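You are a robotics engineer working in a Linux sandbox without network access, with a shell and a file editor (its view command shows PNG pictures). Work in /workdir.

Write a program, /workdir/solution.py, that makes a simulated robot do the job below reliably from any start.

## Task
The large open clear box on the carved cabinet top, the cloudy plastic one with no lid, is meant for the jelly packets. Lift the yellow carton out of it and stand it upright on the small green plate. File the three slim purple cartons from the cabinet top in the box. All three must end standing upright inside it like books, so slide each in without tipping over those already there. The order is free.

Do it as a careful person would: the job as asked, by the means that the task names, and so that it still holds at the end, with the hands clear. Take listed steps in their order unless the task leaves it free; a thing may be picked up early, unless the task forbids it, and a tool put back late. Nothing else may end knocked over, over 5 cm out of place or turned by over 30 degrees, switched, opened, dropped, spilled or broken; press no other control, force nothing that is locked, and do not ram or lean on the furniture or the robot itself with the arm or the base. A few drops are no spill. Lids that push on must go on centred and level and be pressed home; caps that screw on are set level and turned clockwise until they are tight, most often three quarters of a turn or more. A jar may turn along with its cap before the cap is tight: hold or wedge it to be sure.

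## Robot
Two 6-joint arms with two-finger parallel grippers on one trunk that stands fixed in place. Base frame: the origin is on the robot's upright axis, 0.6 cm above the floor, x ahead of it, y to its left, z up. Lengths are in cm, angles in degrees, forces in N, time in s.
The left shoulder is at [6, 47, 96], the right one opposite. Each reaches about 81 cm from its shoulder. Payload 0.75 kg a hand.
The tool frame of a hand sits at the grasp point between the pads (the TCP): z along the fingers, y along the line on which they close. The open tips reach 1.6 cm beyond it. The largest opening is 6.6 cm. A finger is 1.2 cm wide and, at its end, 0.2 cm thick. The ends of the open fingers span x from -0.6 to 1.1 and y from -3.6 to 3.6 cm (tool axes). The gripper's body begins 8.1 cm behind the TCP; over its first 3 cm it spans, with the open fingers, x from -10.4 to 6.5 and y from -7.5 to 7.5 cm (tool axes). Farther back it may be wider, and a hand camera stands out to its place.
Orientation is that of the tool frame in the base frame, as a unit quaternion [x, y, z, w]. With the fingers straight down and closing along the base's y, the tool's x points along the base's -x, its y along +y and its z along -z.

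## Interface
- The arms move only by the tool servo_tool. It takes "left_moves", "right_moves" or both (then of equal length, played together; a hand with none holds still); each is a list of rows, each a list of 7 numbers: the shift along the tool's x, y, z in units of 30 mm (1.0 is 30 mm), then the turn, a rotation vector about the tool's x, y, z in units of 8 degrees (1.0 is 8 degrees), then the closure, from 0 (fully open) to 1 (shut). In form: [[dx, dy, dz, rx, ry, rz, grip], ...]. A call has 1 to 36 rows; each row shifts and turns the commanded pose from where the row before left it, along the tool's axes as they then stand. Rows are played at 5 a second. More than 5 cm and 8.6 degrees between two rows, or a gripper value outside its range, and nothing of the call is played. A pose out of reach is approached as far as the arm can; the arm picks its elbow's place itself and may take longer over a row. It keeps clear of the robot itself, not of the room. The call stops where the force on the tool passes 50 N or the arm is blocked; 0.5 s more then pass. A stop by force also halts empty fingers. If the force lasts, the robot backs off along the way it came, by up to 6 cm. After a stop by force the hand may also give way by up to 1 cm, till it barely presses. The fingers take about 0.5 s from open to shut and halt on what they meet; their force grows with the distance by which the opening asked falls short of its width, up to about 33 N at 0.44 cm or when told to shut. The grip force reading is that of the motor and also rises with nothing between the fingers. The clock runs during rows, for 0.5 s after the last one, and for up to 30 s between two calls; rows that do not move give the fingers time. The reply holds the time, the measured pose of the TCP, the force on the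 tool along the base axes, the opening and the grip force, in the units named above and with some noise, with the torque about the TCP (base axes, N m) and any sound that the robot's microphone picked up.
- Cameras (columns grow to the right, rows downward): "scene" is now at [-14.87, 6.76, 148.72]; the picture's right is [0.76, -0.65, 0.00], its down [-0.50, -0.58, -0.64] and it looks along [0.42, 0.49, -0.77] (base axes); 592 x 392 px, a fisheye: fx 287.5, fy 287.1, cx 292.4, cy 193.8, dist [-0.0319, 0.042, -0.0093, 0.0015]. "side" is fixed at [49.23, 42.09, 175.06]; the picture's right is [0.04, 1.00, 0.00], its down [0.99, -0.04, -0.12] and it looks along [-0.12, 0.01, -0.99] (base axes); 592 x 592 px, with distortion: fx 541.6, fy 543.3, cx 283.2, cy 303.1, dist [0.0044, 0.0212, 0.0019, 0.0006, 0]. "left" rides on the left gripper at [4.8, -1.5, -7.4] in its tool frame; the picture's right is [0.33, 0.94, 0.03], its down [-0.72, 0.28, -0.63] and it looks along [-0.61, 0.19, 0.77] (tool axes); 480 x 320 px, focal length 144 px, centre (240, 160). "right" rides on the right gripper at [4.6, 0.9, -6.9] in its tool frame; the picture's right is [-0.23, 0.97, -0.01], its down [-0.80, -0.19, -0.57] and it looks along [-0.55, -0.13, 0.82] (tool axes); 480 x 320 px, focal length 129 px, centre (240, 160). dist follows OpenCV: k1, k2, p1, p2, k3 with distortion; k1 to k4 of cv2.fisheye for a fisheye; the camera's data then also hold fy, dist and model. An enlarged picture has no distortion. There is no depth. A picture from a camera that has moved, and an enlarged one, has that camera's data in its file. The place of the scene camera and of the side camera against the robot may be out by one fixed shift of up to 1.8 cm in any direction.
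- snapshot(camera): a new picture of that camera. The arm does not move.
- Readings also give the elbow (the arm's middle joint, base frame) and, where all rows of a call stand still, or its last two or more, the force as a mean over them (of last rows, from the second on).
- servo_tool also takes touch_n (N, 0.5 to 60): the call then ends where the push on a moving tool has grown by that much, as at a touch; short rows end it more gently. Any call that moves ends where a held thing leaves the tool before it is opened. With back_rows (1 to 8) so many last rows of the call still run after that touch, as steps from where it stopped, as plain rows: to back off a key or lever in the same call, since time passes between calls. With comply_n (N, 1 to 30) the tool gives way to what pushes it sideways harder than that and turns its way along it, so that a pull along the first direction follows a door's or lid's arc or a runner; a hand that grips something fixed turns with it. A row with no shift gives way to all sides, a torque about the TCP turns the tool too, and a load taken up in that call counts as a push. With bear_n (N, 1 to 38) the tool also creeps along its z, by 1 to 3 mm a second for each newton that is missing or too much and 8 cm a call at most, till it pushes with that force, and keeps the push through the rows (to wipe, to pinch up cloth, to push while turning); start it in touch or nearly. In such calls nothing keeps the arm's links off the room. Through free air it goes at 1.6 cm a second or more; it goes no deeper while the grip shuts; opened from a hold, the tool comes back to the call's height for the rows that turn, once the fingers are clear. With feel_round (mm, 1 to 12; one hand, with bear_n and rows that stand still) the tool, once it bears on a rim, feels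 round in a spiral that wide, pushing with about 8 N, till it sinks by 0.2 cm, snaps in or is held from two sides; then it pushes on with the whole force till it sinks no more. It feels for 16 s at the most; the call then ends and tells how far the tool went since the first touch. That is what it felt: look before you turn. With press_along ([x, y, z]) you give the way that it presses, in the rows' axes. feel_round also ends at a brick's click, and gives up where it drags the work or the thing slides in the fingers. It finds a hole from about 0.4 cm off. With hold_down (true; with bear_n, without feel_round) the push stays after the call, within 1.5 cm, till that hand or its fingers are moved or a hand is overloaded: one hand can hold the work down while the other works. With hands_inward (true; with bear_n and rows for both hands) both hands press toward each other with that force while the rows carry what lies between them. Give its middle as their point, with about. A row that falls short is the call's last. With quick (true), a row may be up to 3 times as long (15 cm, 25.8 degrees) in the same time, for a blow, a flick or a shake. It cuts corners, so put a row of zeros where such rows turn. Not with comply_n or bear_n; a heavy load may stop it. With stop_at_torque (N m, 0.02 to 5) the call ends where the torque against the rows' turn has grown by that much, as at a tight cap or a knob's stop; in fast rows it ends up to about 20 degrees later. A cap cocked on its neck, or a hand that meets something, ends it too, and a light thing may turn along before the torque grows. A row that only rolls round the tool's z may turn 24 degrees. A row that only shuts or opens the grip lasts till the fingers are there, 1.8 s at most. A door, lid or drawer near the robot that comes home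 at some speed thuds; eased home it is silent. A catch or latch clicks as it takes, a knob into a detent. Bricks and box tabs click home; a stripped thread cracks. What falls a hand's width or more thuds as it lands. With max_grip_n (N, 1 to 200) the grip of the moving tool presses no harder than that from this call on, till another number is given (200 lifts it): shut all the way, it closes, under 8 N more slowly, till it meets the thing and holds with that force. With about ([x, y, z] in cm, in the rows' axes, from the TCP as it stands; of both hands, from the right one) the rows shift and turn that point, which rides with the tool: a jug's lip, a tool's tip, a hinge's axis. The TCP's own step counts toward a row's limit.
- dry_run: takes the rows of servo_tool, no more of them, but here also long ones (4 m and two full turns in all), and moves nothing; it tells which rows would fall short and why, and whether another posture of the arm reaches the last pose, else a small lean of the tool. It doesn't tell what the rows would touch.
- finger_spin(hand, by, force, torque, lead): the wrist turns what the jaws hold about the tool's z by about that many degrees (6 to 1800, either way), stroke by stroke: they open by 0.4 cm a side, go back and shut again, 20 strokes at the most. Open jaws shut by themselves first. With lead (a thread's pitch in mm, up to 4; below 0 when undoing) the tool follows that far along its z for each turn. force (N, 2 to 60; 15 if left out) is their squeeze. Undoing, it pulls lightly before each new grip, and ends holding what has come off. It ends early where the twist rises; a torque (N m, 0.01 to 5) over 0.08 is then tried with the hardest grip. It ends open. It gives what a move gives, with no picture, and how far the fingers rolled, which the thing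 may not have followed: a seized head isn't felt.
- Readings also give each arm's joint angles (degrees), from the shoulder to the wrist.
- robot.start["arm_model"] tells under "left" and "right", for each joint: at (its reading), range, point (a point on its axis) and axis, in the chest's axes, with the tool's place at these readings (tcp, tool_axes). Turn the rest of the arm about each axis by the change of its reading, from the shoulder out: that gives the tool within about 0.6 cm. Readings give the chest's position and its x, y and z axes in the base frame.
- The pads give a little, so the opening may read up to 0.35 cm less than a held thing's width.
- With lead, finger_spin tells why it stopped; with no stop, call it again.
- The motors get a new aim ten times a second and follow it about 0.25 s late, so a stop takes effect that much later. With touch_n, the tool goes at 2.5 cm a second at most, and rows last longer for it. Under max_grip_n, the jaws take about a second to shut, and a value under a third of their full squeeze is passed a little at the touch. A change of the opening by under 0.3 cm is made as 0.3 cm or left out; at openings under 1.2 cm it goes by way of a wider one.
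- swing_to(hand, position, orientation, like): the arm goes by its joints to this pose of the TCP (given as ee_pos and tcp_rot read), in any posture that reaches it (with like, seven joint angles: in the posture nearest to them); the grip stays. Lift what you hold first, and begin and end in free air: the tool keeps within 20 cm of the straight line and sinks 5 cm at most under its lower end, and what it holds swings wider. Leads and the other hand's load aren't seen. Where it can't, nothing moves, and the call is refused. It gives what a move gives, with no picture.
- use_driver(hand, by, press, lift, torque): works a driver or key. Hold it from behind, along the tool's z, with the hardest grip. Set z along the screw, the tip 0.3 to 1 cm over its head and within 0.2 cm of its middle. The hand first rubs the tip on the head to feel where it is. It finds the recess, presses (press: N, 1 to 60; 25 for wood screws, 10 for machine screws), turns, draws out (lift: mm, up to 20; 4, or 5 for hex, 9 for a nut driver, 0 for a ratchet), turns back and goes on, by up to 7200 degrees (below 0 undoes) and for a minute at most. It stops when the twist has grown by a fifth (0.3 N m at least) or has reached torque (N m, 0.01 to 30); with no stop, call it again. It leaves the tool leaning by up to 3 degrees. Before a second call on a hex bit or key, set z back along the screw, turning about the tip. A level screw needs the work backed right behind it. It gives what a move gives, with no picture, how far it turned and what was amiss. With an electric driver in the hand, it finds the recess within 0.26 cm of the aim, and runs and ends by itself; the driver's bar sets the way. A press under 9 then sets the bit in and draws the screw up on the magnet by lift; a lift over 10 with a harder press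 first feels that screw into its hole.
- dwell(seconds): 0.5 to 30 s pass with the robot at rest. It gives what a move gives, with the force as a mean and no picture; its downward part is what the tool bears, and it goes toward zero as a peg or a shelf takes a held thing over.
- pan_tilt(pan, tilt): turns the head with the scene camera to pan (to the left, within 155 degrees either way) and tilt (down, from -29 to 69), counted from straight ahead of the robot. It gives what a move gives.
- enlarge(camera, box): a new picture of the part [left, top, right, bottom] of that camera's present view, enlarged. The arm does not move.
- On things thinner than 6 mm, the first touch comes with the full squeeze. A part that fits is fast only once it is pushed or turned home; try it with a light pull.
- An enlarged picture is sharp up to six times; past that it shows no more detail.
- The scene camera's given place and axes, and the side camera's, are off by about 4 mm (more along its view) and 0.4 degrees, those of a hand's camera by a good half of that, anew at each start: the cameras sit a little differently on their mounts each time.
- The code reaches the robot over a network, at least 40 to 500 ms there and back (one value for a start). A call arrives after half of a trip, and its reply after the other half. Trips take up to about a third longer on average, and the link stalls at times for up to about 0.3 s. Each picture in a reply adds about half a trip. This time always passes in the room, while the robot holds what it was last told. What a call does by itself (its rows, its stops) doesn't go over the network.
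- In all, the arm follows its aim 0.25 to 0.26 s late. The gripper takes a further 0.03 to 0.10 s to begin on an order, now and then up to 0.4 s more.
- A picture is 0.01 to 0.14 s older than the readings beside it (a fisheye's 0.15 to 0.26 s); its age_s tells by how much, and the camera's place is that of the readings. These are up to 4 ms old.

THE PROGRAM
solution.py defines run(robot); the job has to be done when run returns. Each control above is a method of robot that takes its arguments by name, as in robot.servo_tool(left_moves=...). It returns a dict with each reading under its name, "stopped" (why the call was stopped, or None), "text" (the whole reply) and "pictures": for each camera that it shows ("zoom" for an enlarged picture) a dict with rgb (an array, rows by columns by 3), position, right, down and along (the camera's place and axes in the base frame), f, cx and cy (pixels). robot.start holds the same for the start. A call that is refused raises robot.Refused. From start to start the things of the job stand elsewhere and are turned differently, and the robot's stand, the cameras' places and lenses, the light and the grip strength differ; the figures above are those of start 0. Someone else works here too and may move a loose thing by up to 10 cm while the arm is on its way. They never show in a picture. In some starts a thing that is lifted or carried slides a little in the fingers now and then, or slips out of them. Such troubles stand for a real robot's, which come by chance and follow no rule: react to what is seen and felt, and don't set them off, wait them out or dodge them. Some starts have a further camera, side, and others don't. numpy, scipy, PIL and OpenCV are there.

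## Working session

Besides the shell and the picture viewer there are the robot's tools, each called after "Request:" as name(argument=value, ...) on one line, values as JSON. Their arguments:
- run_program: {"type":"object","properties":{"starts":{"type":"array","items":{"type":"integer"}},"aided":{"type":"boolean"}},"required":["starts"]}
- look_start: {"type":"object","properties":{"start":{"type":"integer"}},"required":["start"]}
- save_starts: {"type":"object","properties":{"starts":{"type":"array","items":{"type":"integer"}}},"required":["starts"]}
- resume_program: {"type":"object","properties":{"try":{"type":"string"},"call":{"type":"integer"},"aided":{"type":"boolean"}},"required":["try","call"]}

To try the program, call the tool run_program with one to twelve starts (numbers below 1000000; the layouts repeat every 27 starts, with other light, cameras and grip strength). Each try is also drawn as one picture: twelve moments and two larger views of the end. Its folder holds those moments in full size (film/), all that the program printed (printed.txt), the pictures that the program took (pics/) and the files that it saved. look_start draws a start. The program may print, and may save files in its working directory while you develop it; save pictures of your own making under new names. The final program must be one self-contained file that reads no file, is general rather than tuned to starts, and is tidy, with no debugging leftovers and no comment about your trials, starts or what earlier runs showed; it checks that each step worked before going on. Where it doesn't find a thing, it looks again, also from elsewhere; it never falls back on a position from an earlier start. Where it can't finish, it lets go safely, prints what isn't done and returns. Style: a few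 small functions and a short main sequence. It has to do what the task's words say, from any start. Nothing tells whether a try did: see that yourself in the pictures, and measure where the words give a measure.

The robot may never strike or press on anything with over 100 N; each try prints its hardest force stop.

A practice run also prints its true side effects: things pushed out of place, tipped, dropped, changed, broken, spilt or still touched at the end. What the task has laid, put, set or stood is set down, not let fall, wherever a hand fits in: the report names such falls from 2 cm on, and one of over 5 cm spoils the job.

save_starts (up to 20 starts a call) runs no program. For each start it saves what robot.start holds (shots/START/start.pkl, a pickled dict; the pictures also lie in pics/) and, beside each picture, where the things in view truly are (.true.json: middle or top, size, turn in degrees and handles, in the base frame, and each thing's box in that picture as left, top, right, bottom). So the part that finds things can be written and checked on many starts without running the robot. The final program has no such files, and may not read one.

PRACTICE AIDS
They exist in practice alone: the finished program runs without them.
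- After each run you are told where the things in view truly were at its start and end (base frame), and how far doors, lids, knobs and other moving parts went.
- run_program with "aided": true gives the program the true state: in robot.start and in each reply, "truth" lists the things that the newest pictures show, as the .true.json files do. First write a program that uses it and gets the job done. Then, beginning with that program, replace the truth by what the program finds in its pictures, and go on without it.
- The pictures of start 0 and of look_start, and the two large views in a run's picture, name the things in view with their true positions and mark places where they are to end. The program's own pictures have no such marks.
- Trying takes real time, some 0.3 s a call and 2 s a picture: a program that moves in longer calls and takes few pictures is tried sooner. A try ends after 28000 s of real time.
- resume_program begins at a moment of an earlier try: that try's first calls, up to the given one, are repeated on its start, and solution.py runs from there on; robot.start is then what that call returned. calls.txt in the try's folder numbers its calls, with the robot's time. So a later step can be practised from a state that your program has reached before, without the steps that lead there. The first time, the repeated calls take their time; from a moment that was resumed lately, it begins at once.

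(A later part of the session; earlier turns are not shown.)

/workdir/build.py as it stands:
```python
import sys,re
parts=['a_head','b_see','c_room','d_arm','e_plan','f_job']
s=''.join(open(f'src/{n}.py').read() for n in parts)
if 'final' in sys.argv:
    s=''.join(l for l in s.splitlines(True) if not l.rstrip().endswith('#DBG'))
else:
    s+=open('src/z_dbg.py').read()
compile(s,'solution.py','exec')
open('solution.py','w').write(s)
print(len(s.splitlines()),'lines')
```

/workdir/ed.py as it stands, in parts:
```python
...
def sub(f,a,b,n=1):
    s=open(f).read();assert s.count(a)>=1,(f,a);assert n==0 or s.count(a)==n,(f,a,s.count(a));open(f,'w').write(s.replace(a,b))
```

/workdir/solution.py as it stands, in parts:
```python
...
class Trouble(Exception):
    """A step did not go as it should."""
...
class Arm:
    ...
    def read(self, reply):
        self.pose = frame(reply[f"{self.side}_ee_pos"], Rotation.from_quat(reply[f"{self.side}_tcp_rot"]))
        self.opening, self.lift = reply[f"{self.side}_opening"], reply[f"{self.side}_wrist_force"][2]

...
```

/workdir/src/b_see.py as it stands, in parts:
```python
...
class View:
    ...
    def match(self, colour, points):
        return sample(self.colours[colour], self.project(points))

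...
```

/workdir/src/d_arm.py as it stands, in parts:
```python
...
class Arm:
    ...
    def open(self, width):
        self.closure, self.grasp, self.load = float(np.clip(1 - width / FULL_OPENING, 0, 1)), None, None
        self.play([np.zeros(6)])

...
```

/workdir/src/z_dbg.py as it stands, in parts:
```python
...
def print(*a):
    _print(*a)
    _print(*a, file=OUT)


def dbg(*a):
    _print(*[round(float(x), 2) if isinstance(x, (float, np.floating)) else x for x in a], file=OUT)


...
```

```bash
cd /workdir && cat src/e_plan.py
```

```text
# ---------------------------------------------------------------- planning

PITCHES = np.arange(-10.0, 56, 5)
ROLLS = np.arange(-32.0, 33, 4)
TRANSFER_COST = 6


def grasp_of(carton, pitch, roll=0.0):
    """The hand's pose in the carton's frame; a leaning hand takes hold nearer its own end."""
    back, depth = carton.size[0] * pitch / 180, (0.24 * carton.size[2] - 0.55) * np.cos(np.radians(pitch)) ** 0.5
    return frame([-back, 0, -depth], tool_turn(0, roll, pitch))


def finger_balls(opening):
    """Balls (x, y, z, radius) along the outside of the wedge-shaped fingers."""
    along = np.array([0, 1.5, 3, 4.2, 5.4, 6.5])
    return np.vstack([np.column_stack([x * (0.6 + 0.36 * along), y * (opening / 2 + 0.2 + 0.41 * along),
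                                       1.6 - along, 0 * along]) for x, y in grid([-1, 1], [-1, 1])])


def foot_of(carton):
    return grid([-0.5, 0, 0.5], [-0.5, 0.5], [-1]) * carton.size


def clearances(room, things, points, radii=0.0):
    """How far each set of balls stays from the things, from the wall and from the bystanders."""
    nearest = np.min([thing.distance(points) for thing in [DECK, *things]], axis=0)
    return [(gap - radii).min(-1) for gap in (nearest, room.local(points)[..., 1], room.from_bystanders(points))]


def short_of(wanted, value):
    return np.maximum(wanted - value, 0) ** 2


def hand_cost(arm, poses, opening, room, things):
    """How awkward each pose is for an arm: stretched, twisted or close to something; infinite if out of reach."""
    cost = np.full(len(poses), np.inf)
    able = (arm.spare_reach(poses) > 0) & (norm(arm.wrist(poses)[:, :2]) > 12)
    poses = poses[able]
    if len(poses):
        swivel, bend, twist = abs(arm.wrist_joints(poses))
        strain = (short_of(3.2, arm.spare_reach(poses)) / 3 + short_of(0, arm.spare_reach(raised(poses, 13))) / 8
                  + (swivel / 75) ** 4 + short_of(18, bend) / 20 + (twist / 110) ** 4)
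        forearm = arm.shoulder + 12 * UP + (arm.wrist(poses) - 12 * UP)[:, None] * [[0.85], [0.7]]
        balls = np.concatenate([carry(poses, arm.body[:, :3]), forearm], axis=1)
        near, wall, bystander = clearances(room, things, balls, np.append(arm.body[:, 3], [3.5, 3.5]))
        fingers = clearances(room, things, carry(poses, finger_balls(opening)[:, :3]))
        closeness = (2 * short_of(1.8, near) + 30 * short_of(0.9, near) + 2 * short_of(2.5, wall)
                     + 0.5 * short_of(3.5, bystander) + 3.5 * short_of(0.8, fingers[0]) + 0.5 * short_of(2, fingers[2]))
        cost[able] = np.where((swivel < 115) & (bend > 7) & (twist < 160), strain + closeness, np.inf)
    return cost


def pick_costs(arms, carton, stands, room, things, rolls=ROLLS):
    """The cost of taking a carton from each of the stands, by [arm, pitch, stand, roll].

    A rolled hand reaches farther, but has less play round the carton and swings its foot aside as it shuts."""
    swung = carry(stands[:, None] @ grasp_of(carton, 0, rolls) @ np.linalg.inv(grasp_of(carton, 0)), foot_of(carton))
    play = (FULL_OPENING - carton.size[1]) / 2 + grasp_of(carton, 0)[2, 3] * np.tan(np.radians(abs(rolls)))
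    askew = (rolls / 7) ** 2 + 20 * short_of(0.7, play) + 4 * short_of(1, clearances(room, things, swung)[0])
    return np.array([[hand_cost(arm, (stands[:, None] @ grasp_of(carton, pitch, rolls)).reshape(-1, 4, 4),
                                carton.size[1] + 2.4, room, things).reshape(askew.shape)
                      + askew + ((pitch - 12) / 25) ** 2 + short_of(pitch, 35) / 150
                      for pitch in PITCHES] for arm in arms])


def place_costs(arms, carton, goal, room, things):
    """The cost of bringing a carton to each of a goal's stands, by [arm, pitch, stand]."""
    return np.array([[hand_cost(arm, goal.stands @ grasp_of(carton, pitch), carton.size[1] + 1, room, things)
                      for pitch in PITCHES] for arm in arms]) + goal.costs + TRANSFER_COST


def first_picks(scene, carton):
    """The cost of taking a carton where it stands, from either end; a way that has failed there costs more."""
    costs = pick_costs(scene.arms, carton, upright(carton.top, carton.yaw + np.array([0, 180])), scene.room, scene.without(carton))
    for failed in scene.setbacks:
        if norm(failed.carton.top - carton.top) < 2:
            costs[scene.arms.index(failed.arm), abs(PITCHES - failed.pitch) <= 5] += TRANSFER_COST
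    return costs


@dataclass
class Goal:
    """A place for a carton: the ways to stand there, what each costs in room and neatness, and what stands there now."""
    stands: np.ndarray
    costs: np.ndarray
    occupant: Thing = None


@dataclass
class Transfer:
    carton: Thing
    arm: Arm
    pitch: float
    roll: float
    stand: np.ndarray
    cost: float
    goal: Goal


def on_plate(scene, carton):
    top = np.append(scene.the("plate").top[:2], scene.level + FLOOR["plate"] + carton.size[2])
    stands = upright(top, np.arange(0.0, 360, 10))
    feet = carry(stands, foot_of(carton))
    return Goal(stands, sum((short_of(9, other.beside(feet).min(-1)) / 12 for other in scene.every("purple")), np.zeros(len(stands))))


def in_box(scene, carton):
    """The three places of the row, across the box and evenly between its ends and the cartons already there."""
    box = scene.the("box")
    filed = [other for other in scene.every("purple") if scene.boxed(other.top)]
    filed.sort(key=lambda other: other.top @ box.pose[:3, 0])
    places = [(other.top - box.top) @ box.pose[:3, 0] for other in filed]
    end = box.size[0] / 2 + carton.size[1] / 2
    taken = min(combinations((1, 2, 3), len(filed)), key=lambda slots: norm((np.array(slots) - 2) * end / 2 - places))
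    shift, skew, way = grid([-1.4, -0.7, 0, 0.7, 1.4], np.arange(-12, 13, 4), [90, 270]).T
    height = scene.level + FLOOR["box"] + carton.size[2] - box.top[2]
    for slot in (1, 2, 3):
        along, occupant = np.interp(slot, [0, *taken, 4], [-end, *places, end]), dict(zip(taken, filed)).get(slot)
        stands = box.pose @ upright(np.column_stack(np.broadcast_arrays(along, shift, height)), way + skew)
        gap = clearances(scene.room, scene.without(carton, occupant), carry(stands, foot_of(carton)))[0]
        yield Goal(stands, (skew / 4) ** 2 + (shift / 1.6) ** 2 + 4 * short_of(1.6, gap), occupant)


def stopovers(scene, carton):
    """Ways to stand for a while: on the open top, or for the yellow carton in the box."""
    room, (first, last, front) = scene.room, scene.room.sure
    x, y, yaw, way = grid(np.arange(first + 4, last - 4, 1.5), np.arange(front - 3.5, 6, -1.5),
                          np.arange(0, 180, 15), [0, 180]).T
    stands = room.pose @ upright(np.column_stack(np.broadcast_arrays(x, y, carton.size[2])), yaw + way)
    feet = carry(stands, foot_of(carton))
    gaps = [room.from_bystanders(feet + UP), room.local(feet)[..., 1]]
    for thing in [DECK, *scene.without(carton)]:
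        inside = thing.kind == "box" and carton.kind == "yellow" and thing.beside(stands[:, :3, 3]) < 0
        stands[:, 2, 3] += inside * FLOOR["box"]
        gaps.append((thing.beside(feet).T * np.where(inside, -1, 1)).T)
    gap = np.min(gaps, axis=(0, 2))
    free = (gap > 1.5) & (room.local(feet)[..., 1].max(1) < front - 1) & (norm(stands[:, :3, 3] - carton.top) < 60)
    return Goal(stands[free], short_of(4.5, gap[free]) / 3)


def via_stopover(scene, carton, picks, finishes):
    """The handiest stopovers, and for each finish the cost by [arm, pitch, stand] of setting down and going on."""
    stops, others = stopovers(scene, carton), scene.without(carton)
    down = place_costs(scene.arms, carton, stops, scene.room, others)
    first = (down + picks.min((2, 3))[..., None]).min((0, 1))
    second = scene.arms[np.min(finishes, axis=(0, 2)).argmin()]
    handy = np.argsort(first + norm(stops.stands[:, :3, 3] - second.shoulder))[:600]
    ways = stops.stands[handy, None] @ upright(np.zeros(3), [0, 180])
    up = pick_costs(scene.arms, carton, ways.reshape(-1, 4, 4), scene.room, others, ROLLS[::2]).min(-1)
    onward = [(up + finish[..., None]).min((0, 1)).reshape(-1, 2).min(1) for finish in finishes]
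    return stops.stands[handy], [down[..., handy] + cost for cost in onward]


def transfers(scene, carton, picks):
    """The best first transfer of a carton toward each of its goals."""
    def cheapest(goal, stands, costs):
        total = costs + picks.min((2, 3))[..., None]
        arm, pitch, stand = np.unravel_index(total.argmin(), total.shape)
        way, roll = np.unravel_index(picks[arm, pitch].argmin(), picks.shape[2:])
        return Transfer(replace(carton, yaw=carton.yaw + 180 * way), scene.arms[arm], PITCHES[pitch], ROLLS[roll],
                        stands[stand], 0 if goal.occupant is carton else total.min(), goal)

    goals = [on_plate(scene, carton)] if carton.kind == "yellow" else list(in_box(scene, carton))
    direct = [place_costs(scene.arms, carton, goal, scene.room, scene.without(carton, goal.occupant)) for goal in goals]
    best = [cheapest(goal, goal.stands, costs) for goal, costs in zip(goals, direct)]
    if max(transfer.cost for transfer in best) > picks.min() + 2 * TRANSFER_COST:
        stands, relayed = via_stopover(scene, carton, picks, [costs.min(2) for costs in direct])
        if len(stands):
            best = [min(transfer, cheapest(transfer.goal, stands, costs), key=lambda way: way.cost)
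                    for transfer, costs in zip(best, relayed)]
    return best


def plan(scene, cartons):
    """The easiest transfer to a free place, of those that together take the cartons to their goals most cheaply."""
    table = [transfers(scene, carton, first_picks(scene, carton)) for carton in cartons]
    shares = ([row[goal] for row, goal in zip(table, order)] for order in permutations(range(len(table[0])), len(table)))
    dbg("plan", [[round(float(t.cost), 1) for t in row] for row in table])  #DBG
    return easiest(min(shares, key=lambda share: sum(min(transfer.cost, 1000) for transfer in share)))


def new_stand(scene, transfer):
    """The best stand for a carton that is already in the hand."""
    picks = np.full((2, len(PITCHES), 1, 1), np.inf)
    picks[scene.arms.index(transfer.arm), PITCHES == transfer.pitch] = 0
    return easiest(transfers(scene, transfer.carton, picks)).stand


def easiest(options):
    able = [transfer for transfer in options if np.isfinite(transfer.cost) and not transfer.goal.occupant]
    if not able:
        raise Trouble(f"the {options[0].carton.kind} carton or its place is out of reach")
    return min(able, key=lambda transfer: transfer.cost)


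def route(scene, arm, goal):
    """Poses that lead up, across at the lowest height that clears everything, and down to the goal."""
    start = arm.aim
    first, last = tool_angles(start), tool_angles(goal)
    for angles, pose in ((first, start), (last, goal)):  # the hand can't roll on past facing its own shoulder
        angles[0] = bearing(arm.wrist(pose)) + wrap(angles[0] - bearing(arm.wrist(pose)))
    balls = np.vstack([arm.body, finger_balls(arm.opening)])
    if arm.load is not None:
        balls = np.vstack([balls, np.pad(arm.load, ((0, 0), (0, 1)))])
    best = None, -np.inf
    for rise in range(0, 27, 2):
        ends = np.array([start[:3, 3], goal[:3, 3]])
        ends[:, 2] = np.maximum(ends[:, 2], ends[:, 2].min() + rise)
        count = int(max(norm(ends[1] - ends[0]) / 3.6, norm(last - first) / 6.5)) + 2
        poses = frame(np.linspace(*ends, count), tool_turn(*np.linspace(first, last, count).T))
        wall = clearances(scene.room, scene.things, carry(poses, balls[:, :3]), balls[:, 3])[1]
        poses[:, :3, 3] += np.outer(np.maximum(np.linspace(*np.minimum(wall[[0, -1]], 5), count) - wall, 0),
                                    scene.room.pose[:3, 1])
        poses = np.array([arm.leaned(pose) for pose in poses])
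        near, _, bystander = clearances(scene.room, scene.things, carry(poses, balls[:, :3]), balls[:, 3])
        merit = min(near.min(), 4.5) + min(bystander.min(), 4.5) - 0.08 * rise
        if merit > best[1]:
            best = poses, merit
    return [*best[0], goal]
```

```bash
cd /workdir && cat src/f_job.py src/z_dbg.py; cat ed.py; cat sm.sh
```

```text
# ---------------------------------------------------------------- the scene

def around(place, radius):
    return lambda tops: norm(tops[:, :2] - place[:2]) < radius


class Scene:
    """What is known of the cabinet top, in the frame in which the hands are read."""

    def __init__(self, robot):
        self.robot, self.arms = robot, [Arm(robot, "left"), Arm(robot, "right")]
        self.shift, self.level, self.sizes = np.zeros(3), None, dict(USUAL)
        self.head = self.overview = self.room = None
        self.things, self.setbacks = [], []

    def every(self, kind):
        return [thing for thing in self.things if thing.kind == kind]

    def the(self, kind):
        if not self.every(kind):
            raise Trouble(f"the {NAMES[kind]} is not to be seen")
        return self.every(kind)[0]

    def without(self, *cartons):
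        return [thing for thing in self.things if not any(carton and carton.top is thing.top for carton in cartons)]

    def add(self, things):
        for thing in things:
            known = self.every(thing.kind)
            if len(known) < COUNTS[thing.kind] and all(other.beside(thing.top) > 1 for other in known):
                self.things.append(thing)

    def missing(self):
        return [kind for kind, count in COUNTS.items() for _ in range(count - len(self.every(kind)))]

    def boxed(self, place):
        return any(box.beside(place) < 0 for box in self.every("box"))

    def astray(self):
        """The cartons that are not yet where they belong, the yellow one first."""
        return ([carton for carton in self.every("yellow")
                 if all(norm((carton.top - plate.top)[:2]) > 2.3 for plate in self.every("plate"))]
                + [carton for carton in self.every("purple") if not self.boxed(carton.top)])

    def turn_head(self, pan):
        self.robot.pan_tilt(pan=float(pan), tilt=50)
        self.head = self.robot.snapshot(camera="scene")["pictures"]["scene"]

    def enlarge(self, angles=(0, 0), span=0.66, white=None):
        """The head camera's view around a direction; both are in radians from its axis."""
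        middle = np.array([self.head["cx"], self.head["cy"]]) + np.multiply(angles, self.head["f"])
        corners = middle + np.outer([-1, 1], [1, 0.5]) * span * self.head["f"]
        box = np.clip(corners, 0, self.head["rgb"].shape[1::-1]).astype(int).ravel().tolist()
        return View(self.robot.enlarge(camera="scene", box=box)["pictures"]["zoom"], self.shift, white)

    def close_up(self, place, radius):
        local = self.overview.axes @ (place - self.overview.eye)
        angles = unit(local[:2]) * np.arctan2(norm(local[:2]), local[2])
        return self.enlarge(angles, radius / norm(local), self.overview.white)

    def face_work(self):
        """Turns the head to the yellow carton, and guesses the cabinet's height from how large the cartons look."""
        heights, nearby = np.arange(56.0, 104, 4), around(np.array([45, 0]), 85)
        for pan in (10, 45, -30, 80, -65):
            self.turn_head(pan)
            found = find(self.enlarge(), "yellow", USUAL["yellow"], heights, nearby, 0.05)
            if found:
                self.turn_head(bearing(found[0].top - self.head["position"]) * 0.85 + 0.15 * pan)
                self.overview = self.enlarge()
                purple = find(self.overview, "purple", USUAL["purple"], found[0].top[2] - np.arange(0, 12, 3), nearby, 0.05)
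                if purple:
                    return self.take_measure(purple[0])
        raise Trouble("the cartons are not in view")

    def take_measure(self, carton):
        carton, _ = refine(self.close_up(carton.top - 4 * UP, 16), carton, 0.06)
        scale = (carton.size / USUAL["purple"])[[0, 0, 2]]
        self.sizes = {kind: size * scale for kind, size in USUAL.items()}
        self.level = carton.top[2] - carton.size[2]
        self.rescale(1 / scale[1:].mean(), np.zeros(3))

    def rescale(self, factor, shift):
        """Stretches the scene about the head camera, which can't tell distances by itself, and shifts both."""
        eye = self.overview.eye
        self.shift, self.overview.eye = self.shift + shift, eye + shift
        self.level = eye[2] + (self.level - eye[2]) * factor + shift[2]
        self.sizes = {kind: size * factor for kind, size in self.sizes.items()}
        for thing in self.things:
            thing.top[:], thing.size = eye + (thing.top - eye) * factor + shift, thing.size * factor
        if self.things:
            self.room = Room(self.overview, self.level, self.things)

    def on_top(self, tops):
        if self.room is None:
            return norm(tops[:, :2] - self.overview.onto(self.overview.centre[None], self.level)[0, :2]) < 70
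        x, y, _ = self.room.local(tops).T
        return (x > self.room.ends[0] - 15) & (x < self.room.ends[1] + 15) & (y > 0) & (y < self.room.sure[2] + 10)

    def spot(self, view):
        """The things of the job that a picture shows."""
        return [thing for kind, size in self.sizes.items()
                for thing in find(view, kind, size, [self.level + size[2]], self.on_top,
                                  {"box": 0.02, "plate": 0.04}.get(kind, 0), self.every(kind))]

    def survey(self):
        """Finds everything anew in the head camera's view, and keeps in mind only what is hidden from it."""
        self.overview = view = self.enlarge()
        things = self.spot(view) + list(filter(view.hides, self.things))
        if not things:
            raise Trouble("nothing of the job is in view")
        self.things = []
        self.add(things)
        for carton in self.every("yellow") + self.every("purple"):
            floor = sum(FLOOR.get(base.kind, 0) for base in self.things if base.beside(carton.top) < 0)
            carton.top = view.onto(view.project(carton.top)[None], self.level + floor + carton.size[2])[0]
        self.room = Room(view, self.level, self.things)
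        dbg_scene(self)  #DBG

    def changed(self, view, place, carried):
        """Whether a thing other than the carried one has come or gone near a place since the survey."""
        points = grid(np.arange(-20, 20, 0.4), np.arange(-20, 20, 0.4), [0]).reshape(100, 100, 3) + [*place[:2], self.level]

        def covered(seen):
            thing = np.max([seen.match(kind, points) for kind in COUNTS], axis=0)
            return (thing - seen.match("wood", points)) * sample(1.0 - seen.cover(carried, 2.5), seen.project(points))

        change = ndimage.binary_opening(covered(self.overview) * covered(view) < -0.4, np.ones((2, 2)))
        dbg("changed", change.sum())  #DBG
        return change.sum() > 60


# ---------------------------------------------------------------- measuring a carton

def sight(arm, carton, radius, rise):
    """Finds a standing carton near its known place with the hand camera.

    Gives it, and the turn by which the hand truly stands off its reading."""
    view, tcp = arm.look(), arm.pose[:3, 3]
    dbg_log("sight", arm.pose, vars(carton), radius, rise)  #DBG

    def attempt(guess):
        swing = wrap(2 * (guess.yaw - carton.yaw)) / 2

        def model(by):
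            return about(tcp, -by[3:]) @ upright(guess.top + by[:3], carton.yaw + swing), carton.size

        by, found, hidden = fit(view, carton.kind, model, [2, 2, 2, 3, 3, 8], (0.9, 0.6, 0.35, 0.2))
        offset = np.append(by[3:5], np.clip(0.8 * (by[5] - swing), -4, 4))
        pose = about(tcp, offset) @ model(by)[0]
        quality = likeness(view, carton.kind, carton.size, model(by)[0]) + found / max(1 - hidden, 0.3)
        quality -= 0.3 * norm(pose[:3, 3] - carton.top) / radius
        dbg("  sight", pose[:3, 3] - carton.top, swing - by[5], by[3:5], "q", quality, found, hidden)  #DBG
        return quality, replace(carton, top=pose[:3, 3], yaw=bearing(pose[:3, 0])), offset

    guesses = search(view, carton.kind, carton.size, carton.top[2] + np.arange(-rise, rise + 0.1), around(carton.top, radius))
    quality, seen, offset = max(map(attempt, [carton, *islice(guesses, 4)]), key=lambda result: result[0])
    if quality < 0.9:
        raise Trouble(f"the {carton.kind} carton doesn't stand where it should")
    dbg_sight(seen, offset, quality)  #DBG
    return seen, offset


def check_hold(arm, carton):
    """Finds with the hand camera where the fingers now hold the carton, for it may have slid."""
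    if not arm.holds(carton):
        raise Trouble(f"the {arm.side} hand doesn't hold the {carton.kind} carton")
    view, grasp = arm.look(), arm.grasp
    band = grid([-0.5], [-0.25, 0, 0.25], np.linspace(-0.85, -0.2, 5) * BAND_FOOT) * carton.size
    dbg_log("hold", arm.pose, vars(carton), grasp)  #DBG

    def attempt(slide):
        def model(by):
            return arm.pose @ np.linalg.inv(grasp) @ about(grasp[:3, 3], by[3:]) @ frame(by[:3] - slide * UP), carton.size

        by, found, hidden = fit(view, carton.kind, model, [0.5, 0.1, 1, 0.3, 2, 0.3], (0.8, 0.6, 0.35, 0.2))
        banded = view.match(BANDS[carton.kind], carry(model(by)[0], band)).mean()
        return found / max(1 - hidden, 0.5) + 0.3 * banded - 0.03 * abs(by[2] - slide), model(by)[0]

    quality, pose = max(map(attempt, np.arange(-1.2, 2.2 - grasp[2, 3], 1.2)), key=lambda result: result[0])
    if quality > 0.5:
        seen = np.linalg.inv(pose) @ arm.pose
        grasp = frame(seen[:3, 3] * [1, 0, 1], tool_turn(0, 0, tool_angles(seen)[2]))
    arm.grasp, arm.load = grasp, carry(np.linalg.inv(grasp), foot_of(carton))
    dbg_look(arm, "HOLD", -grasp[:3, 3], tool_angles(grasp)[2], "q", quality)  #DBG


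def seen_hanging(view, carton, hand, grasp):
    """The pose of a held carton as the head camera shows it, or as the arm reads it if too little of it shows."""
    read = hand @ np.linalg.inv(grasp)

    def attempt(aside, roll):
        def model(by):
            return read @ frame(by[:3] + [0, aside, 0]) @ about(grasp[:3, 3], by[3:] + [roll, 0, 0]), carton.size

        by, found, hidden = fit(view, carton.kind, model, [0.3, 0.6, 0.3, 3, 1, 2], (1.4, 0.9, 0.5, 0.25))
        clear = found > max(0.1, 0.45 * (1 - hidden)) and abs(by[3:]).max() < 9
        dbg("  try", by, found, hidden)  #DBG
        return (found - 0.02 * abs(aside) - 0.003 * abs(roll), model(by)[0]) if clear else (0, read)

    dbg_log("hang", hand, vars(carton), grasp, view.eye, view.white)  #DBG
    return max(map(attempt, (0, -1.3, 1.3, 0, 0), (0, 0, 0, -7, 7)), key=lambda result: result[0])[1]


# ---------------------------------------------------------------- looking about

def travel(scene, arm, goal):
    rest(scene, [other for other in scene.arms if other is not arm])
    arm.follow(route(scene, arm, goal), 4.2)


def rest(scene, arms):
    for arm in arms:
        if norm(arm.aim[:3, 3] - arm.rest[:3, 3]) > 3:
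            arm.follow(route(scene, arm, arm.rest), 4.2)
            arm.catch_up(1.2)


def look_again(scene):
    rest(scene, scene.arms)
    scene.survey()


def look_round(scene):
    """Seeks what the head camera doesn't show with the hand cameras, from over the cabinet's front."""
    first, last = scene.room.ends
    for place in carry(scene.room.pose, grid(np.linspace(last - 22, first + 22, 3), [26], [TALLEST + 6])):
        arm = min(scene.arms, key=lambda arm: norm(place - arm.shoulder))
        pose = frame(place, tool_turn(bearing(-scene.room.pose[:3, 1]), 0, 12))
        if scene.missing() and arm.spare_reach(pose) > -8 and norm(arm.wrist(pose)[:2]) > 15:
            arm.closure = 0.0
            travel(scene, arm, pose)
            seen = [thing for thing in scene.spot(arm.look()) if norm((thing.top - arm.pose[:3, 3])[:2]) < 32]
            misses = [known.top - thing.top for thing in seen for known in scene.every(thing.kind)]
            miss = np.median([miss for miss in misses if norm(miss) < 5] or [np.zeros(3)], axis=0)
            scene.add(replace(thing, top=thing.top + miss * [1, 1, 0]) for thing in seen)
            dbg("ROUND", STATE["n"], miss, [(t.kind, t.top, round(t.quality, 2)) for t in seen])  #DBG


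def gauge(scene, height, doubt):
    """Settles the scene's distance from the head camera by looking at the yellow carton with a hand camera too."""
    for aside in (0, 25, -25):
        with suppress(Trouble):
            carton = scene.the("yellow")
            arm = min(scene.arms, key=lambda arm: norm(carton.top - arm.shoulder) + norm(carton.top - arm.aim[:3, 3]) / 8)
            yaw = bearing(unit((carton.top - arm.shoulder) * [1, 1, 0]) - scene.room.pose[:3, 1]) + aside
            travel(scene, arm, upright(carton.top, yaw) @ frame([-3 - 0.5 * height, 0, height], tool_turn(0, 0, 15)))
            seen, offset = sight(arm, carton, doubt + 4, doubt)
            camera = carry(about(arm.pose[:3, 3], offset) @ arm.pose, arm.camera[None])[0]
            baseline, apparent = camera - scene.overview.eye, carton.top - scene.overview.eye - (seen.top - camera)
            factor = baseline @ apparent / (apparent @ apparent)
            shift = baseline - factor * apparent
            dbg("gauge", factor, baseline - factor * apparent, scene.level, scene.sizes["purple"] * factor, scene.sizes["yellow"] * factor)  #DBG
            if norm(scene.shift + shift) < 3.5 + doubt / 6:
                return scene.rescale(factor, shift)
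        look_again(scene)
    raise Trouble("the cameras don't agree on where the cartons are")


def get_bearings(scene):
    for arm in scene.arms:
        arm.follow([frame([-2, 0, 10]) @ arm.aim, arm.rest], 4.2)
    scene.face_work()
    scene.survey()
    gauge(scene, 20, 9)
    gauge(scene, 9, 3)


# ---------------------------------------------------------------- handling

def reach_round(scene, transfer):
    """Brings the open fingers round the carton's head, guided by the hand camera."""
    arm, carton = transfer.arm, transfer.carton
    grasp = grasp_of(carton, transfer.pitch, transfer.roll)
    away = spin([transfer.roll, 0, 0]).apply([-0.15 - 0.7 * np.sin(np.radians(transfer.pitch)), 0, 1])
    crowded = any(thing.distance(carton.top[None] - UP) < 5 for thing in scene.without(carton))
    arm.closure = float(max(1 - (carton.size[1] + (2 if crowded else 3) + 0.05 * abs(transfer.roll)) / FULL_OPENING, 0))
    travel(scene, arm, carton.pose @ frame(away * (6 - grasp[2, 3])) @ grasp)
    for height, tries in ((3 - grasp[2, 3], 3), (0, 1)):
        seen, offset = sight(arm, carton, 3.5, 2)
        if norm(seen.top - carton.top) > (4 if height else 2) or abs(wrap(seen.yaw - carton.yaw)) > 12:
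            raise Trouble(f"the {carton.kind} carton has been moved")
        carton = replace(carton, top=seen.top)
        goal = seen.pose @ frame(away * height) @ grasp
        goal = about(goal[:3, 3], -offset) @ goal
        arm.steer(goal, tries)
    if arm.pose[2, 3] > goal[2, 3] + 1.8:
        raise Trouble(f"the fingers don't get round the {carton.kind} carton")
    if abs((goal[:3, 3] - arm.pose[:3, 3]) @ goal[:3, 1]) > 0.35:
        arm.steer(goal)
    dbg_look(arm)  #DBG
    return seen


def pick(scene, transfer):
    """Takes hold of the carton and lifts it clear of the box's rim. The close look also trues the scene's height."""
    arm, carton = transfer.arm, transfer.carton
    try:
        higher = 0.7 * (reach_round(scene, transfer).top[2] - carton.top[2])
        scene.rescale(1, higher * UP)
    finally:
        scene.things = scene.without(carton)
    transfer.stand = raised(transfer.stand, higher)
    arm.shut(grasp_of(carton, transfer.pitch))
    if not arm.holds(carton):  # a carton that stands askew in the jaws comes round once its foot is free
        with suppress(Trouble):
            arm.rise(1.5)
        arm.shut(arm.grasp)
    check_hold(arm, carton)
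    arm.rise(scene.sizes["box"][2] + 3)
    check_hold(arm, carton)
    if arm.grasp[2, 3] > -0.2:
        raise Trouble(f"the {carton.kind} carton has slid to the fingertips")


def carry_over(scene, arm, carton, stand, wary):
    """Carries the carton to above its stand. Gives the hand's pose that will put it there."""
    travel(scene, arm, raised(stand @ arm.grasp, 5 + (scene.sizes["box"][2] - 1) * scene.boxed(stand[:3, 3])))
    check_hold(arm, carton)
    view = scene.close_up(stand[:3, 3] - 2 * UP, 24)
    hanging = seen_hanging(view, carton, arm.pose, arm.grasp)
    dbg_hang(arm.pose @ np.linalg.inv(arm.grasp), hanging, carton)  #DBG
    if wary and scene.changed(view, stand[:3, 3], [carton, carton.at(hanging)]):
        raise Trouble("something has been moved")
    return stand @ np.linalg.inv(hanging) @ arm.pose


def lower(arm, goal):
    """Lowers the hand toward the goal until something bears its load. Gives how high over the goal that is."""
    height, free = arm.pose[2, 3] - goal[2, 3], arm.held_up()
    for _ in range(25):
        step = np.clip(height - 2, 0.7, 3.5)
        if height > 2.4:
            arm.steer(raised(goal, height - step))
        else:
            arm.follow([raised(arm.aim, -step)], 1)
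        height, free = arm.pose[2, 3] - goal[2, 3], min(free + 0.15 * step, arm.held_up())
        dbg("  push", height, arm.held_up() - free)  #DBG
        if arm.held_up() > free + 1:
            dbg("  contact", arm.pose[:3, 3] - goal[:3, 3])  #DBG
            dbg_look(arm)  #DBG
            arm.relax(0.4 * (arm.held_up() - free))
            return height
        if height < -3:
            break
    raise Trouble("nothing bears the carton")


def deliver(scene, transfer):
    """Stands the held carton at its place and gives it as it should stand then.

    If something is amiss there, looks again and chooses anew; in the end, puts it back."""
    arm, carton, stand = transfer.arm, transfer.carton, transfer.stand
    for attempt in range(5):
        try:
            if attempt:
                look_again(scene)
                stand = new_stand(scene, transfer) if attempt < 3 else carton.pose
            goal = carry_over(scene, arm, carton, stand, wary=not attempt)
            arm.steer(raised(goal, arm.pose[2, 3] - goal[2, 3] - 1), 3)
            if lower(arm, goal) < 3.5:
                return carton.at(stand)
            raise Trouble(f"something is in the {carton.kind} carton's way")
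        except Trouble as trouble:
            if not arm.holds(carton):
                raise
            print("Trying again:", trouble)
    raise Trouble(f"there is no place for the {carton.kind} carton")


def move_carton(scene, transfer):
    """Carries out a transfer and sees that the carton stands. Whatever fails, it is set down before the hand opens."""
    arm, carton = transfer.arm, transfer.carton
    try:
        pick(scene, transfer)
        standing = deliver(scene, transfer)
    except (Trouble, scene.robot.Refused):
        scene.setbacks.append(transfer)
        if arm.grasp is not None and arm.holds(carton):
            lower(arm, raised(arm.pose, carton.top[2] + arm.grasp[2, 3] - arm.pose[2, 3]))
        raise
    finally:
        if arm.grasp is not None:
            arm.open(arm.opening + (1.5 if scene.boxed(arm.pose[:3, 3]) else 2.4))
        arm.rise(9)
    sight(arm, standing, 3.5, 2)
    scene.add([standing])


def move_cartons(scene):
    """Looks, plans and moves a carton, until a fresh look finds none astray."""
    for _ in range(ROUNDS):
        try:
            look_again(scene)
            look_round(scene)
            if not scene.astray():
                return
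            transfer = plan(scene, scene.every(scene.astray()[0].kind))
            dbg_transfer(transfer)  #DBG
            move_carton(scene, transfer)
        except Trouble as trouble:
            print("Trying again:", trouble)


def report(scene):
    for kind in scene.missing():
        print(f"Not done: a {NAMES[kind]} is not to be seen standing")
    for carton in scene.astray():
        print(f"Not done: a {NAMES[carton.kind]} is not in its place")


def run(robot):
    scene = Scene(robot)
    try:
        get_bearings(scene)
        move_cartons(scene)
        rest(scene, scene.arms)
    except (Trouble, robot.Refused) as trouble:
        print("Giving up:", trouble)
    report(scene)


# ================= debugging =================
import pickle, time, traceback
np.set_printoptions(precision=2, suppress=True, linewidth=250)
LOG, STATE = [], {"truth": None, "n": 0, "t": 0}


OUT = open("dbg.txt", "w", buffering=1)
_print = print


def print(*a):
    _print(*a)
    _print(*a, file=OUT)


def dbg(*a):
    _print(*[round(float(x), 2) if isinstance(x, (float, np.floating)) else x for x in a], file=OUT)


TRUE_NAMES = {"purple": "jelly", "yellow": "dried mango", "box": "food box", "plate": "small plate"}


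def true_of(kind, top):
    c = [t for t in STATE["truth"] or [] if t["name"].startswith(TRUE_NAMES[kind]) and len(t["size"]) == 3]
    if c:
        t = min(c, key=lambda t: norm(np.array(t["centre"]) + [0, 0, t["size"][2] / 2] - top))
        return np.array(t["centre"]) + [0, 0, t["size"][2] / 2], t["yaw"], t.get("tilt"), np.array(t["size"])


def dbg_scene(scene):
    out = []
    for th in scene.without():
        t = true_of(th.kind, th.top)
        out.append(f"{th.kind[:3]} {th.top.round(1)} {th.yaw:.0f} q{getattr(th, 'quality', 0):.2f}" + (f" E{(th.top - t[0]).round(1)} {wrap(2 * (th.yaw - t[1])) / 2:.0f}" if t else ""))
    dbg("SCENE", f"#{STATE['n']}", " | ".join(out))
    LOG.append(("scene", STATE["n"], dict(things=[(t.kind, t.top, t.yaw, t.size) for t in scene.without()], shift=scene.shift, level=scene.level, sizes=scene.sizes), None))


def dbg_sight(th, offset, q):
    t = true_of(th.kind, th.top)
    dbg("  SIGHT", f"#{STATE['n']}", th.top, th.yaw, "off", offset, "q", q, *(("E", th.top - t[0], wrap(2 * (th.yaw - t[1])) / 2, "size", t[3]) if t else ()))


FAKE = []


def dbg_transfer(t):
    dbg("TRANSFER", t.carton.kind, t.carton.top, t.carton.yaw, t.arm.side, t.pitch, t.roll, "to", t.stand[:3, 3], bearing(t.stand[:3, 0]), t.cost)
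    if FAKE:
        t.carton.top[:2] -= FAKE.pop(0)


def dbg_log(name, *a):
    LOG.append((name, STATE["n"], a, None))


def dbg_move(arm, rows, reply):
    extra = [l for l in reply["text"].split("\n") if not l.startswith(("t:", "left_", "right_", "chest", "head", "left joints", "right joints"))]
    dbg("  mv", f"#{STATE['n']}", arm.side[0], len(rows), arm.pose[:3, 3], "lag", arm.pose[:3, 3] - arm.aim[:3, 3], "F", reply[f"{arm.side}_wrist_force"], arm.opening, reply["t"], reply["stopped"] or "", *extra)
    dbg_log("aim", arm.side, arm.aim, arm.pose, arm.load is not None, arm.order)


def dbg_look(arm, *a):
    if STATE["truth"] is None:
        return dbg("  LOOK", f"#{STATE['n']}", *a) if a else None
    if not a:
        arm.robot.snapshot(camera=arm.side)
    c = [t for t in STATE["truth"] if t["name"][:5] in ("jelly", "dried")]
    if c:
        t = min(c, key=lambda t: norm(np.array(t["centre"]) - arm.pose[:3, 3]))
        yaw = tool_angles(arm.pose)[0]
        rel = (np.array(t["centre"]) + [0, 0, t["size"][2] / 2] - arm.pose[:3, 3]) @ upright([0, 0, 0], yaw)[:3, :3]
        dbg("  LOOK", f"#{STATE['n']}", "carton", t["centre"], "rel", rel, "yaw", wrap(2 * (t["yaw"] - yaw)) / 2, "tilt", t.get("tilt"), "foot", t["foot_top_z"], "hand", tool_angles(arm.pose).round(), *a)


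def dbg_hang(expected, fitted, carton, *a):
    dbg("  hanging", f"#{STATE['n']}", *a)
    t = true_of(carton.kind, fitted[:3, 3])
    if t:
        mid = np.array([[0, 0, -carton.size[2] / 2]])
        c = t[0] - [0, 0, t[3][2] / 2]
        dbg("  HANG", f"#{STATE['n']}", "expE", carry(expected, mid)[0] - c, wrap(2 * (bearing(expected[:3, 0]) - t[1])) / 2, "fitE", carry(fitted, mid)[0] - c,
            wrap(2 * (bearing(fitted[:3, 0]) - t[1])) / 2, "tilt fit", np.degrees(np.arccos(fitted[2, 2])), "true", t[2])


class Spy:
    def __init__(self, robot):
        self._robot, self.start, self.Refused = robot, robot.start, robot.Refused
        STATE["truth"] = robot.start.get("truth")

    def __getattr__(self, name):
        def call(**k):
            r = getattr(self._robot, name)(**k)
            STATE["n"] += 1
            if r.get("pictures"):
                STATE["truth"] = r.get("truth")
                for cam, p in r["pictures"].items():
                    p = dict(p)
                    p["rgb"] = cv2.imencode(".png", np.asarray(p["rgb"]))[1]
                    LOG.append((cam, STATE["n"], p, r.get("truth")))
            else:
                LOG.append((name, STATE["n"], {a: b for a, b in r.items() if a not in ("truth",)}, None))
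            return r
        return call


_run = run


def run(robot):
    t0 = time.process_time()
    try:
        _run(Spy(robot))
    except Exception:
        print("CRASH", traceback.format_exc())
    dbg("cpu", round(time.process_time() - t0))
    pickle.dump(LOG, open("log.pkl", "wb"))
A,B,C,D,P,J,Z=[f'/workdir/src/{n}.py' for n in('a_head','b_see','c_room','d_arm','e_plan','f_job','z_dbg')]
def sub(f,a,b,n=1):
    s=open(f).read();assert s.count(a)>=1,(f,a);assert n==0 or s.count(a)==n,(f,a,s.count(a));open(f,'w').write(s.replace(a,b))
python3 sm.py "$@" | sed 's/ S#[0-9]* q[0-9.]* z[-0-9.]*//g;s/ S#[0-9]* q[0-9.]*//g;s/stopped in row.*left the tool[^>]*>/SLIP>/;s/!!Trying again: the .* arm stopped.*//' | grep -E '^==|<|!!|\(q|tilt[3-9]|tilt1[0-9]|con(1.[3-9]|[2-9]|-[1-9])|c[2-9][0-9]' | cut -c1-220
```

```bash
cd /workdir && cat sm.py && python3 sm.py 014 015 016 | grep -o 'z[-0-9.]\+' | tr -d z | sort -n | awk '{a[NR]=$1} END{print NR; for(i=1;i<=15;i++) printf "%s ", a[i]; print ""; for(i=NR-14;i<=NR;i++) printf "%s ", a[i]; print ""}'
```

```text
import re,sys,glob,pickle,numpy as np
def arr(s): return np.array([float(x) for x in s.replace(',',' ').split()])
for d in sorted(sum((glob.glob(f'runs/{a}*') for a in sys.argv[1:]),[]),key=lambda d:(d[:8],int(d.split('start')[1]))):
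    L=pickle.load(open(d+'/log.pkl','rb'));prev={};mv=[]
    for l in L:
        for t in l[3] or []:
            if t['name'][:5] not in('jelly','dried') and 'centre' in t and 'yaw' in t:
                c=np.r_[t['centre'][:2],t['yaw']];p=prev.setdefault(t['name'],c)
                if np.hypot(*(c-p)[:2])>0.55 or abs((c-p+180)[2]%360-180)>3.5: mv.append(f"#{l[1]} {t['name'][-5:]}{(c-p).round(1).tolist()}");prev[t['name']]=c
    print('==',d[5:],*mv);cur=''
    for line in open(d+'/dbg.txt'):
        if m:=re.match(r'TRANSFER (\w+) .* (left|right) (\S+) (\S+) to.* (\S+)$',line):
            print(cur);cur=f' {m[1][0]}{m[2][0].upper()} p{float(m[3]):.0f} r{float(m[4]):.0f} c{float(m[5]):.0f}';k=0
        elif m:=re.match(r'  SIGHT #(\d+).* q (\S+)(?: E \[(.*?)\])?',line): cur+=f' S#{m[1]} q{float(m[2]):.1f}'+(f' z{arr(m[3])[2]:.1f}' if m[3] else '')
        elif m:=re.match(r'  LOOK #(\d+).*HOLD \[(.*?)\] (\S+) q (\S+)',line): cur+=f' H{arr(m[2])[2]:.1f}/{float(m[3]):.0f}'+(f'(q{m[4]})' if float(m[4])<.5 else '')
        elif m:=re.match(r'  hanging #(\d+)',line): cur+=f' hang#{m[1]}'
        elif m:=re.match(r'  HANG.*tilt fit (\S+) true (\S+)',line): cur+=f' t{float(m[1]):.0f}/{m[2]}'
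        elif m:=re.match(r'changed (\d+)',line): cur+=f' CH{m[1]}' if int(m[1]) else ''
        elif m:=re.match(r'  contact \[(.*?)\]',line): cur+=f' con{arr(m[1])[2]:.1f}';k=1
        elif (m:=re.match(r'  LOOK #(\d+).*tilt (\S+) foot \[(\S+),',line)) and k: cur+=f' #{m[1]} tilt{m[2]} foot{m[3]}';k=0
        elif m:=re.match(r'gauge (\S+) \[(.*?)\]',line): cur+=f' g{m[1]} {np.linalg.norm(arr(m[2])):.1f}'
        elif line.startswith('  mv'):
            if m:=re.match(r'  mv (#\d+) .*F \[.*?\] [\d.]+ [\d.]+ +([a-zA-Z].*)',line): cur+=f' <{m[1]} {m[2][:60]}>'
        elif not line.startswith(('  ','SCENE','plan','cpu','missing [] left 0','Not done')): cur+=' !!'+line.strip()[:150]
    print(cur)
447
-4.0 -3.8 -3.8 -2.4 -2.4 -1.9 -1.9 -1.8 -1.8 -1.6 -1.4 -1.3 -1.3 -1.2 -1.2 
0.5 0.5 0.5 0.5 0.5 0.6 0.6 0.7 0.7 0.9 1.0 1.2 1.5 1.5 1.6 
```

```bash
cd /workdir && cat > tmp/zz.py <<'E'
import re,glob,numpy as np
def arr(s): return np.array([float(x) for x in s.replace(',',' ').split()])
out=[]
for d in sorted(glob.glob('runs/01[2-6]*')):
    z=None;k=0
    for line in open(d+'/dbg.txt'):
        if m:=re.match(r'TRANSFER (\w+) \[(.*?)\]',line): z=arr(m[2])[2];k=0;kind=m[1]
        elif (m:=re.match(r'  SIGHT #(\d+) \[(.*?)\].* q (\S+)',line)) and z is not None and k<2:
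            out.append((round(arr(m[2])[2]-z,2),k,kind,d[5:],m[1],m[3]));k+=1
out.sort()
print(len(out));print(*out[:22],sep='\n');print(*out[-8:],sep='\n')
E
python3 tmp/zz.py
```

```text
423
(np.float64(-3.62), 1, 'purple', '016_start74', '112', '1.2')
(np.float64(-3.24), 1, 'purple', '016_start74', '195', '1.18')
(np.float64(-2.82), 0, 'purple', '016_start74', '188', '1.08')
(np.float64(-2.61), 0, 'purple', '016_start74', '193', '1.08')
(np.float64(-1.86), 0, 'purple', '016_start74', '110', '1.0')
(np.float64(-1.36), 0, 'purple', '015_start69', '84', '1.85')
(np.float64(-1.19), 0, 'purple', '013_start46', '73', '1.84')
(np.float64(-1.12), 0, 'purple', '016_start74', '123', '1.01')
(np.float64(-1.07), 0, 'purple', '015_start67', '139', '1.87')
(np.float64(-0.98), 0, 'purple', '012_start17', '106', '1.43')
(np.float64(-0.91), 1, 'purple', '015_start67', '141', '1.82')
(np.float64(-0.83), 0, 'purple', '016_start76', '173', '1.9')
(np.float64(-0.75), 1, 'purple', '012_start13', '131', '1.84')
(np.float64(-0.74), 0, 'purple', '014_start53', '132', '1.81')
(np.float64(-0.74), 1, 'purple', '016_start76', '176', '1.95')
(np.float64(-0.73), 1, 'purple', '014_start59', '118', '1.87')
(np.float64(-0.72), 1, 'purple', '013_start13', '130', '1.82')
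(np.float64(-0.71), 0, 'purple', '014_start59', '116', '1.92')
(np.float64(-0.66), 0, 'purple', '012_start13', '129', '1.82')
(np.float64(-0.61), 0, 'purple', '015_start71', '102', '1.86')
(np.float64(-0.61), 1, 'purple', '012_start17', '108', '1.93')
(np.float64(-0.61), 1, 'purple', '014_start53', '134', '1.85')
(np.float64(1.2), 0, 'yellow', '015_start64', '18', '1.36')
(np.float64(1.31), 1, 'yellow', '015_start64', '20', '1.61')
(np.float64(1.35), 0, 'yellow', '015_start69', '18', '1.7')
(np.float64(1.36), 1, 'yellow', '015_start69', '20', '1.86')
(np.float64(1.81), 0, 'yellow', '013_start6', '18', '1.66')
(np.float64(1.89), 1, 'yellow', '013_start6', '20', '1.82')
(np.float64(2.28), 1, 'purple', '016_start74', '130', '1.92')
(np.float64(2.62), 0, 'purple', '016_start74', '128', '1.55')
```

```bash
cd /workdir && python3 - <<'E'
from ed import *
sub(J,'''            raise Trouble(f"the {carton.kind} carton has been moved")
''','''            raise Trouble(f"the {carton.kind} carton has been moved")
        if seen.top[2] < transfer.carton.top[2] - 2.3:
            raise Trouble(f"the {carton.kind} carton doesn't stand upright")
''')
E
python3 build.py final && python3 -m pyflakes solution.py 2>&1 | head; grep -n "dbg\|DBG\|quality\b.*=.*thing\|open(" solution.py; awk 'length>130' solution.py | wc -l; awk '{ if (length>m) m=length } END {print m}' solution.py
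```

```text
1189 lines
python3.13: No module named pyflakes
553:    def open(self, width):
1154:            arm.open(arm.opening + (1.5 if scene.boxed(arm.pose[:3, 3]) else 2.4))
2
134
```

```bash
cd /workdir && cat > tmp/unused.py <<'E'
import ast,re,collections
s=open('solution.py').read();t=ast.parse(s)
words=collections.Counter(re.findall(r'[A-Za-z_]\w*',re.sub(r'"""[\s\S]*?"""|#.*','',s)))
for n in ast.walk(t):
    names=[]
    if isinstance(n,(ast.FunctionDef,ast.ClassDef)): names=[n.name]
    elif isinstance(n,(ast.Import,ast.ImportFrom)): names=[a.asname or a.name for a in n.names]
    elif isinstance(n,ast.Attribute) and isinstance(n.ctx,ast.Store): names=[n.attr]
    elif isinstance(n,ast.Name) and isinstance(n.ctx,ast.Store): names=[n.id]
    for x in names:
        if words[x]<2: print('unused',x,n.lineno)
for f in ast.walk(t):
    if isinstance(f,ast.FunctionDef):
        st={n.id for n in ast.walk(f) if isinstance(n,ast.Name) and isinstance(n.ctx,ast.Store)}|{a.arg for a in f.args.args}
        ld={n.id for n in ast.walk(f) if isinstance(n,ast.Name) and isinstance(n.ctx,ast.Load)}
        if st-ld-{'_'}: print(f.name,st-ld-{'_'})
E
python3 tmp/unused.py
```

```text
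unused run 1181
```

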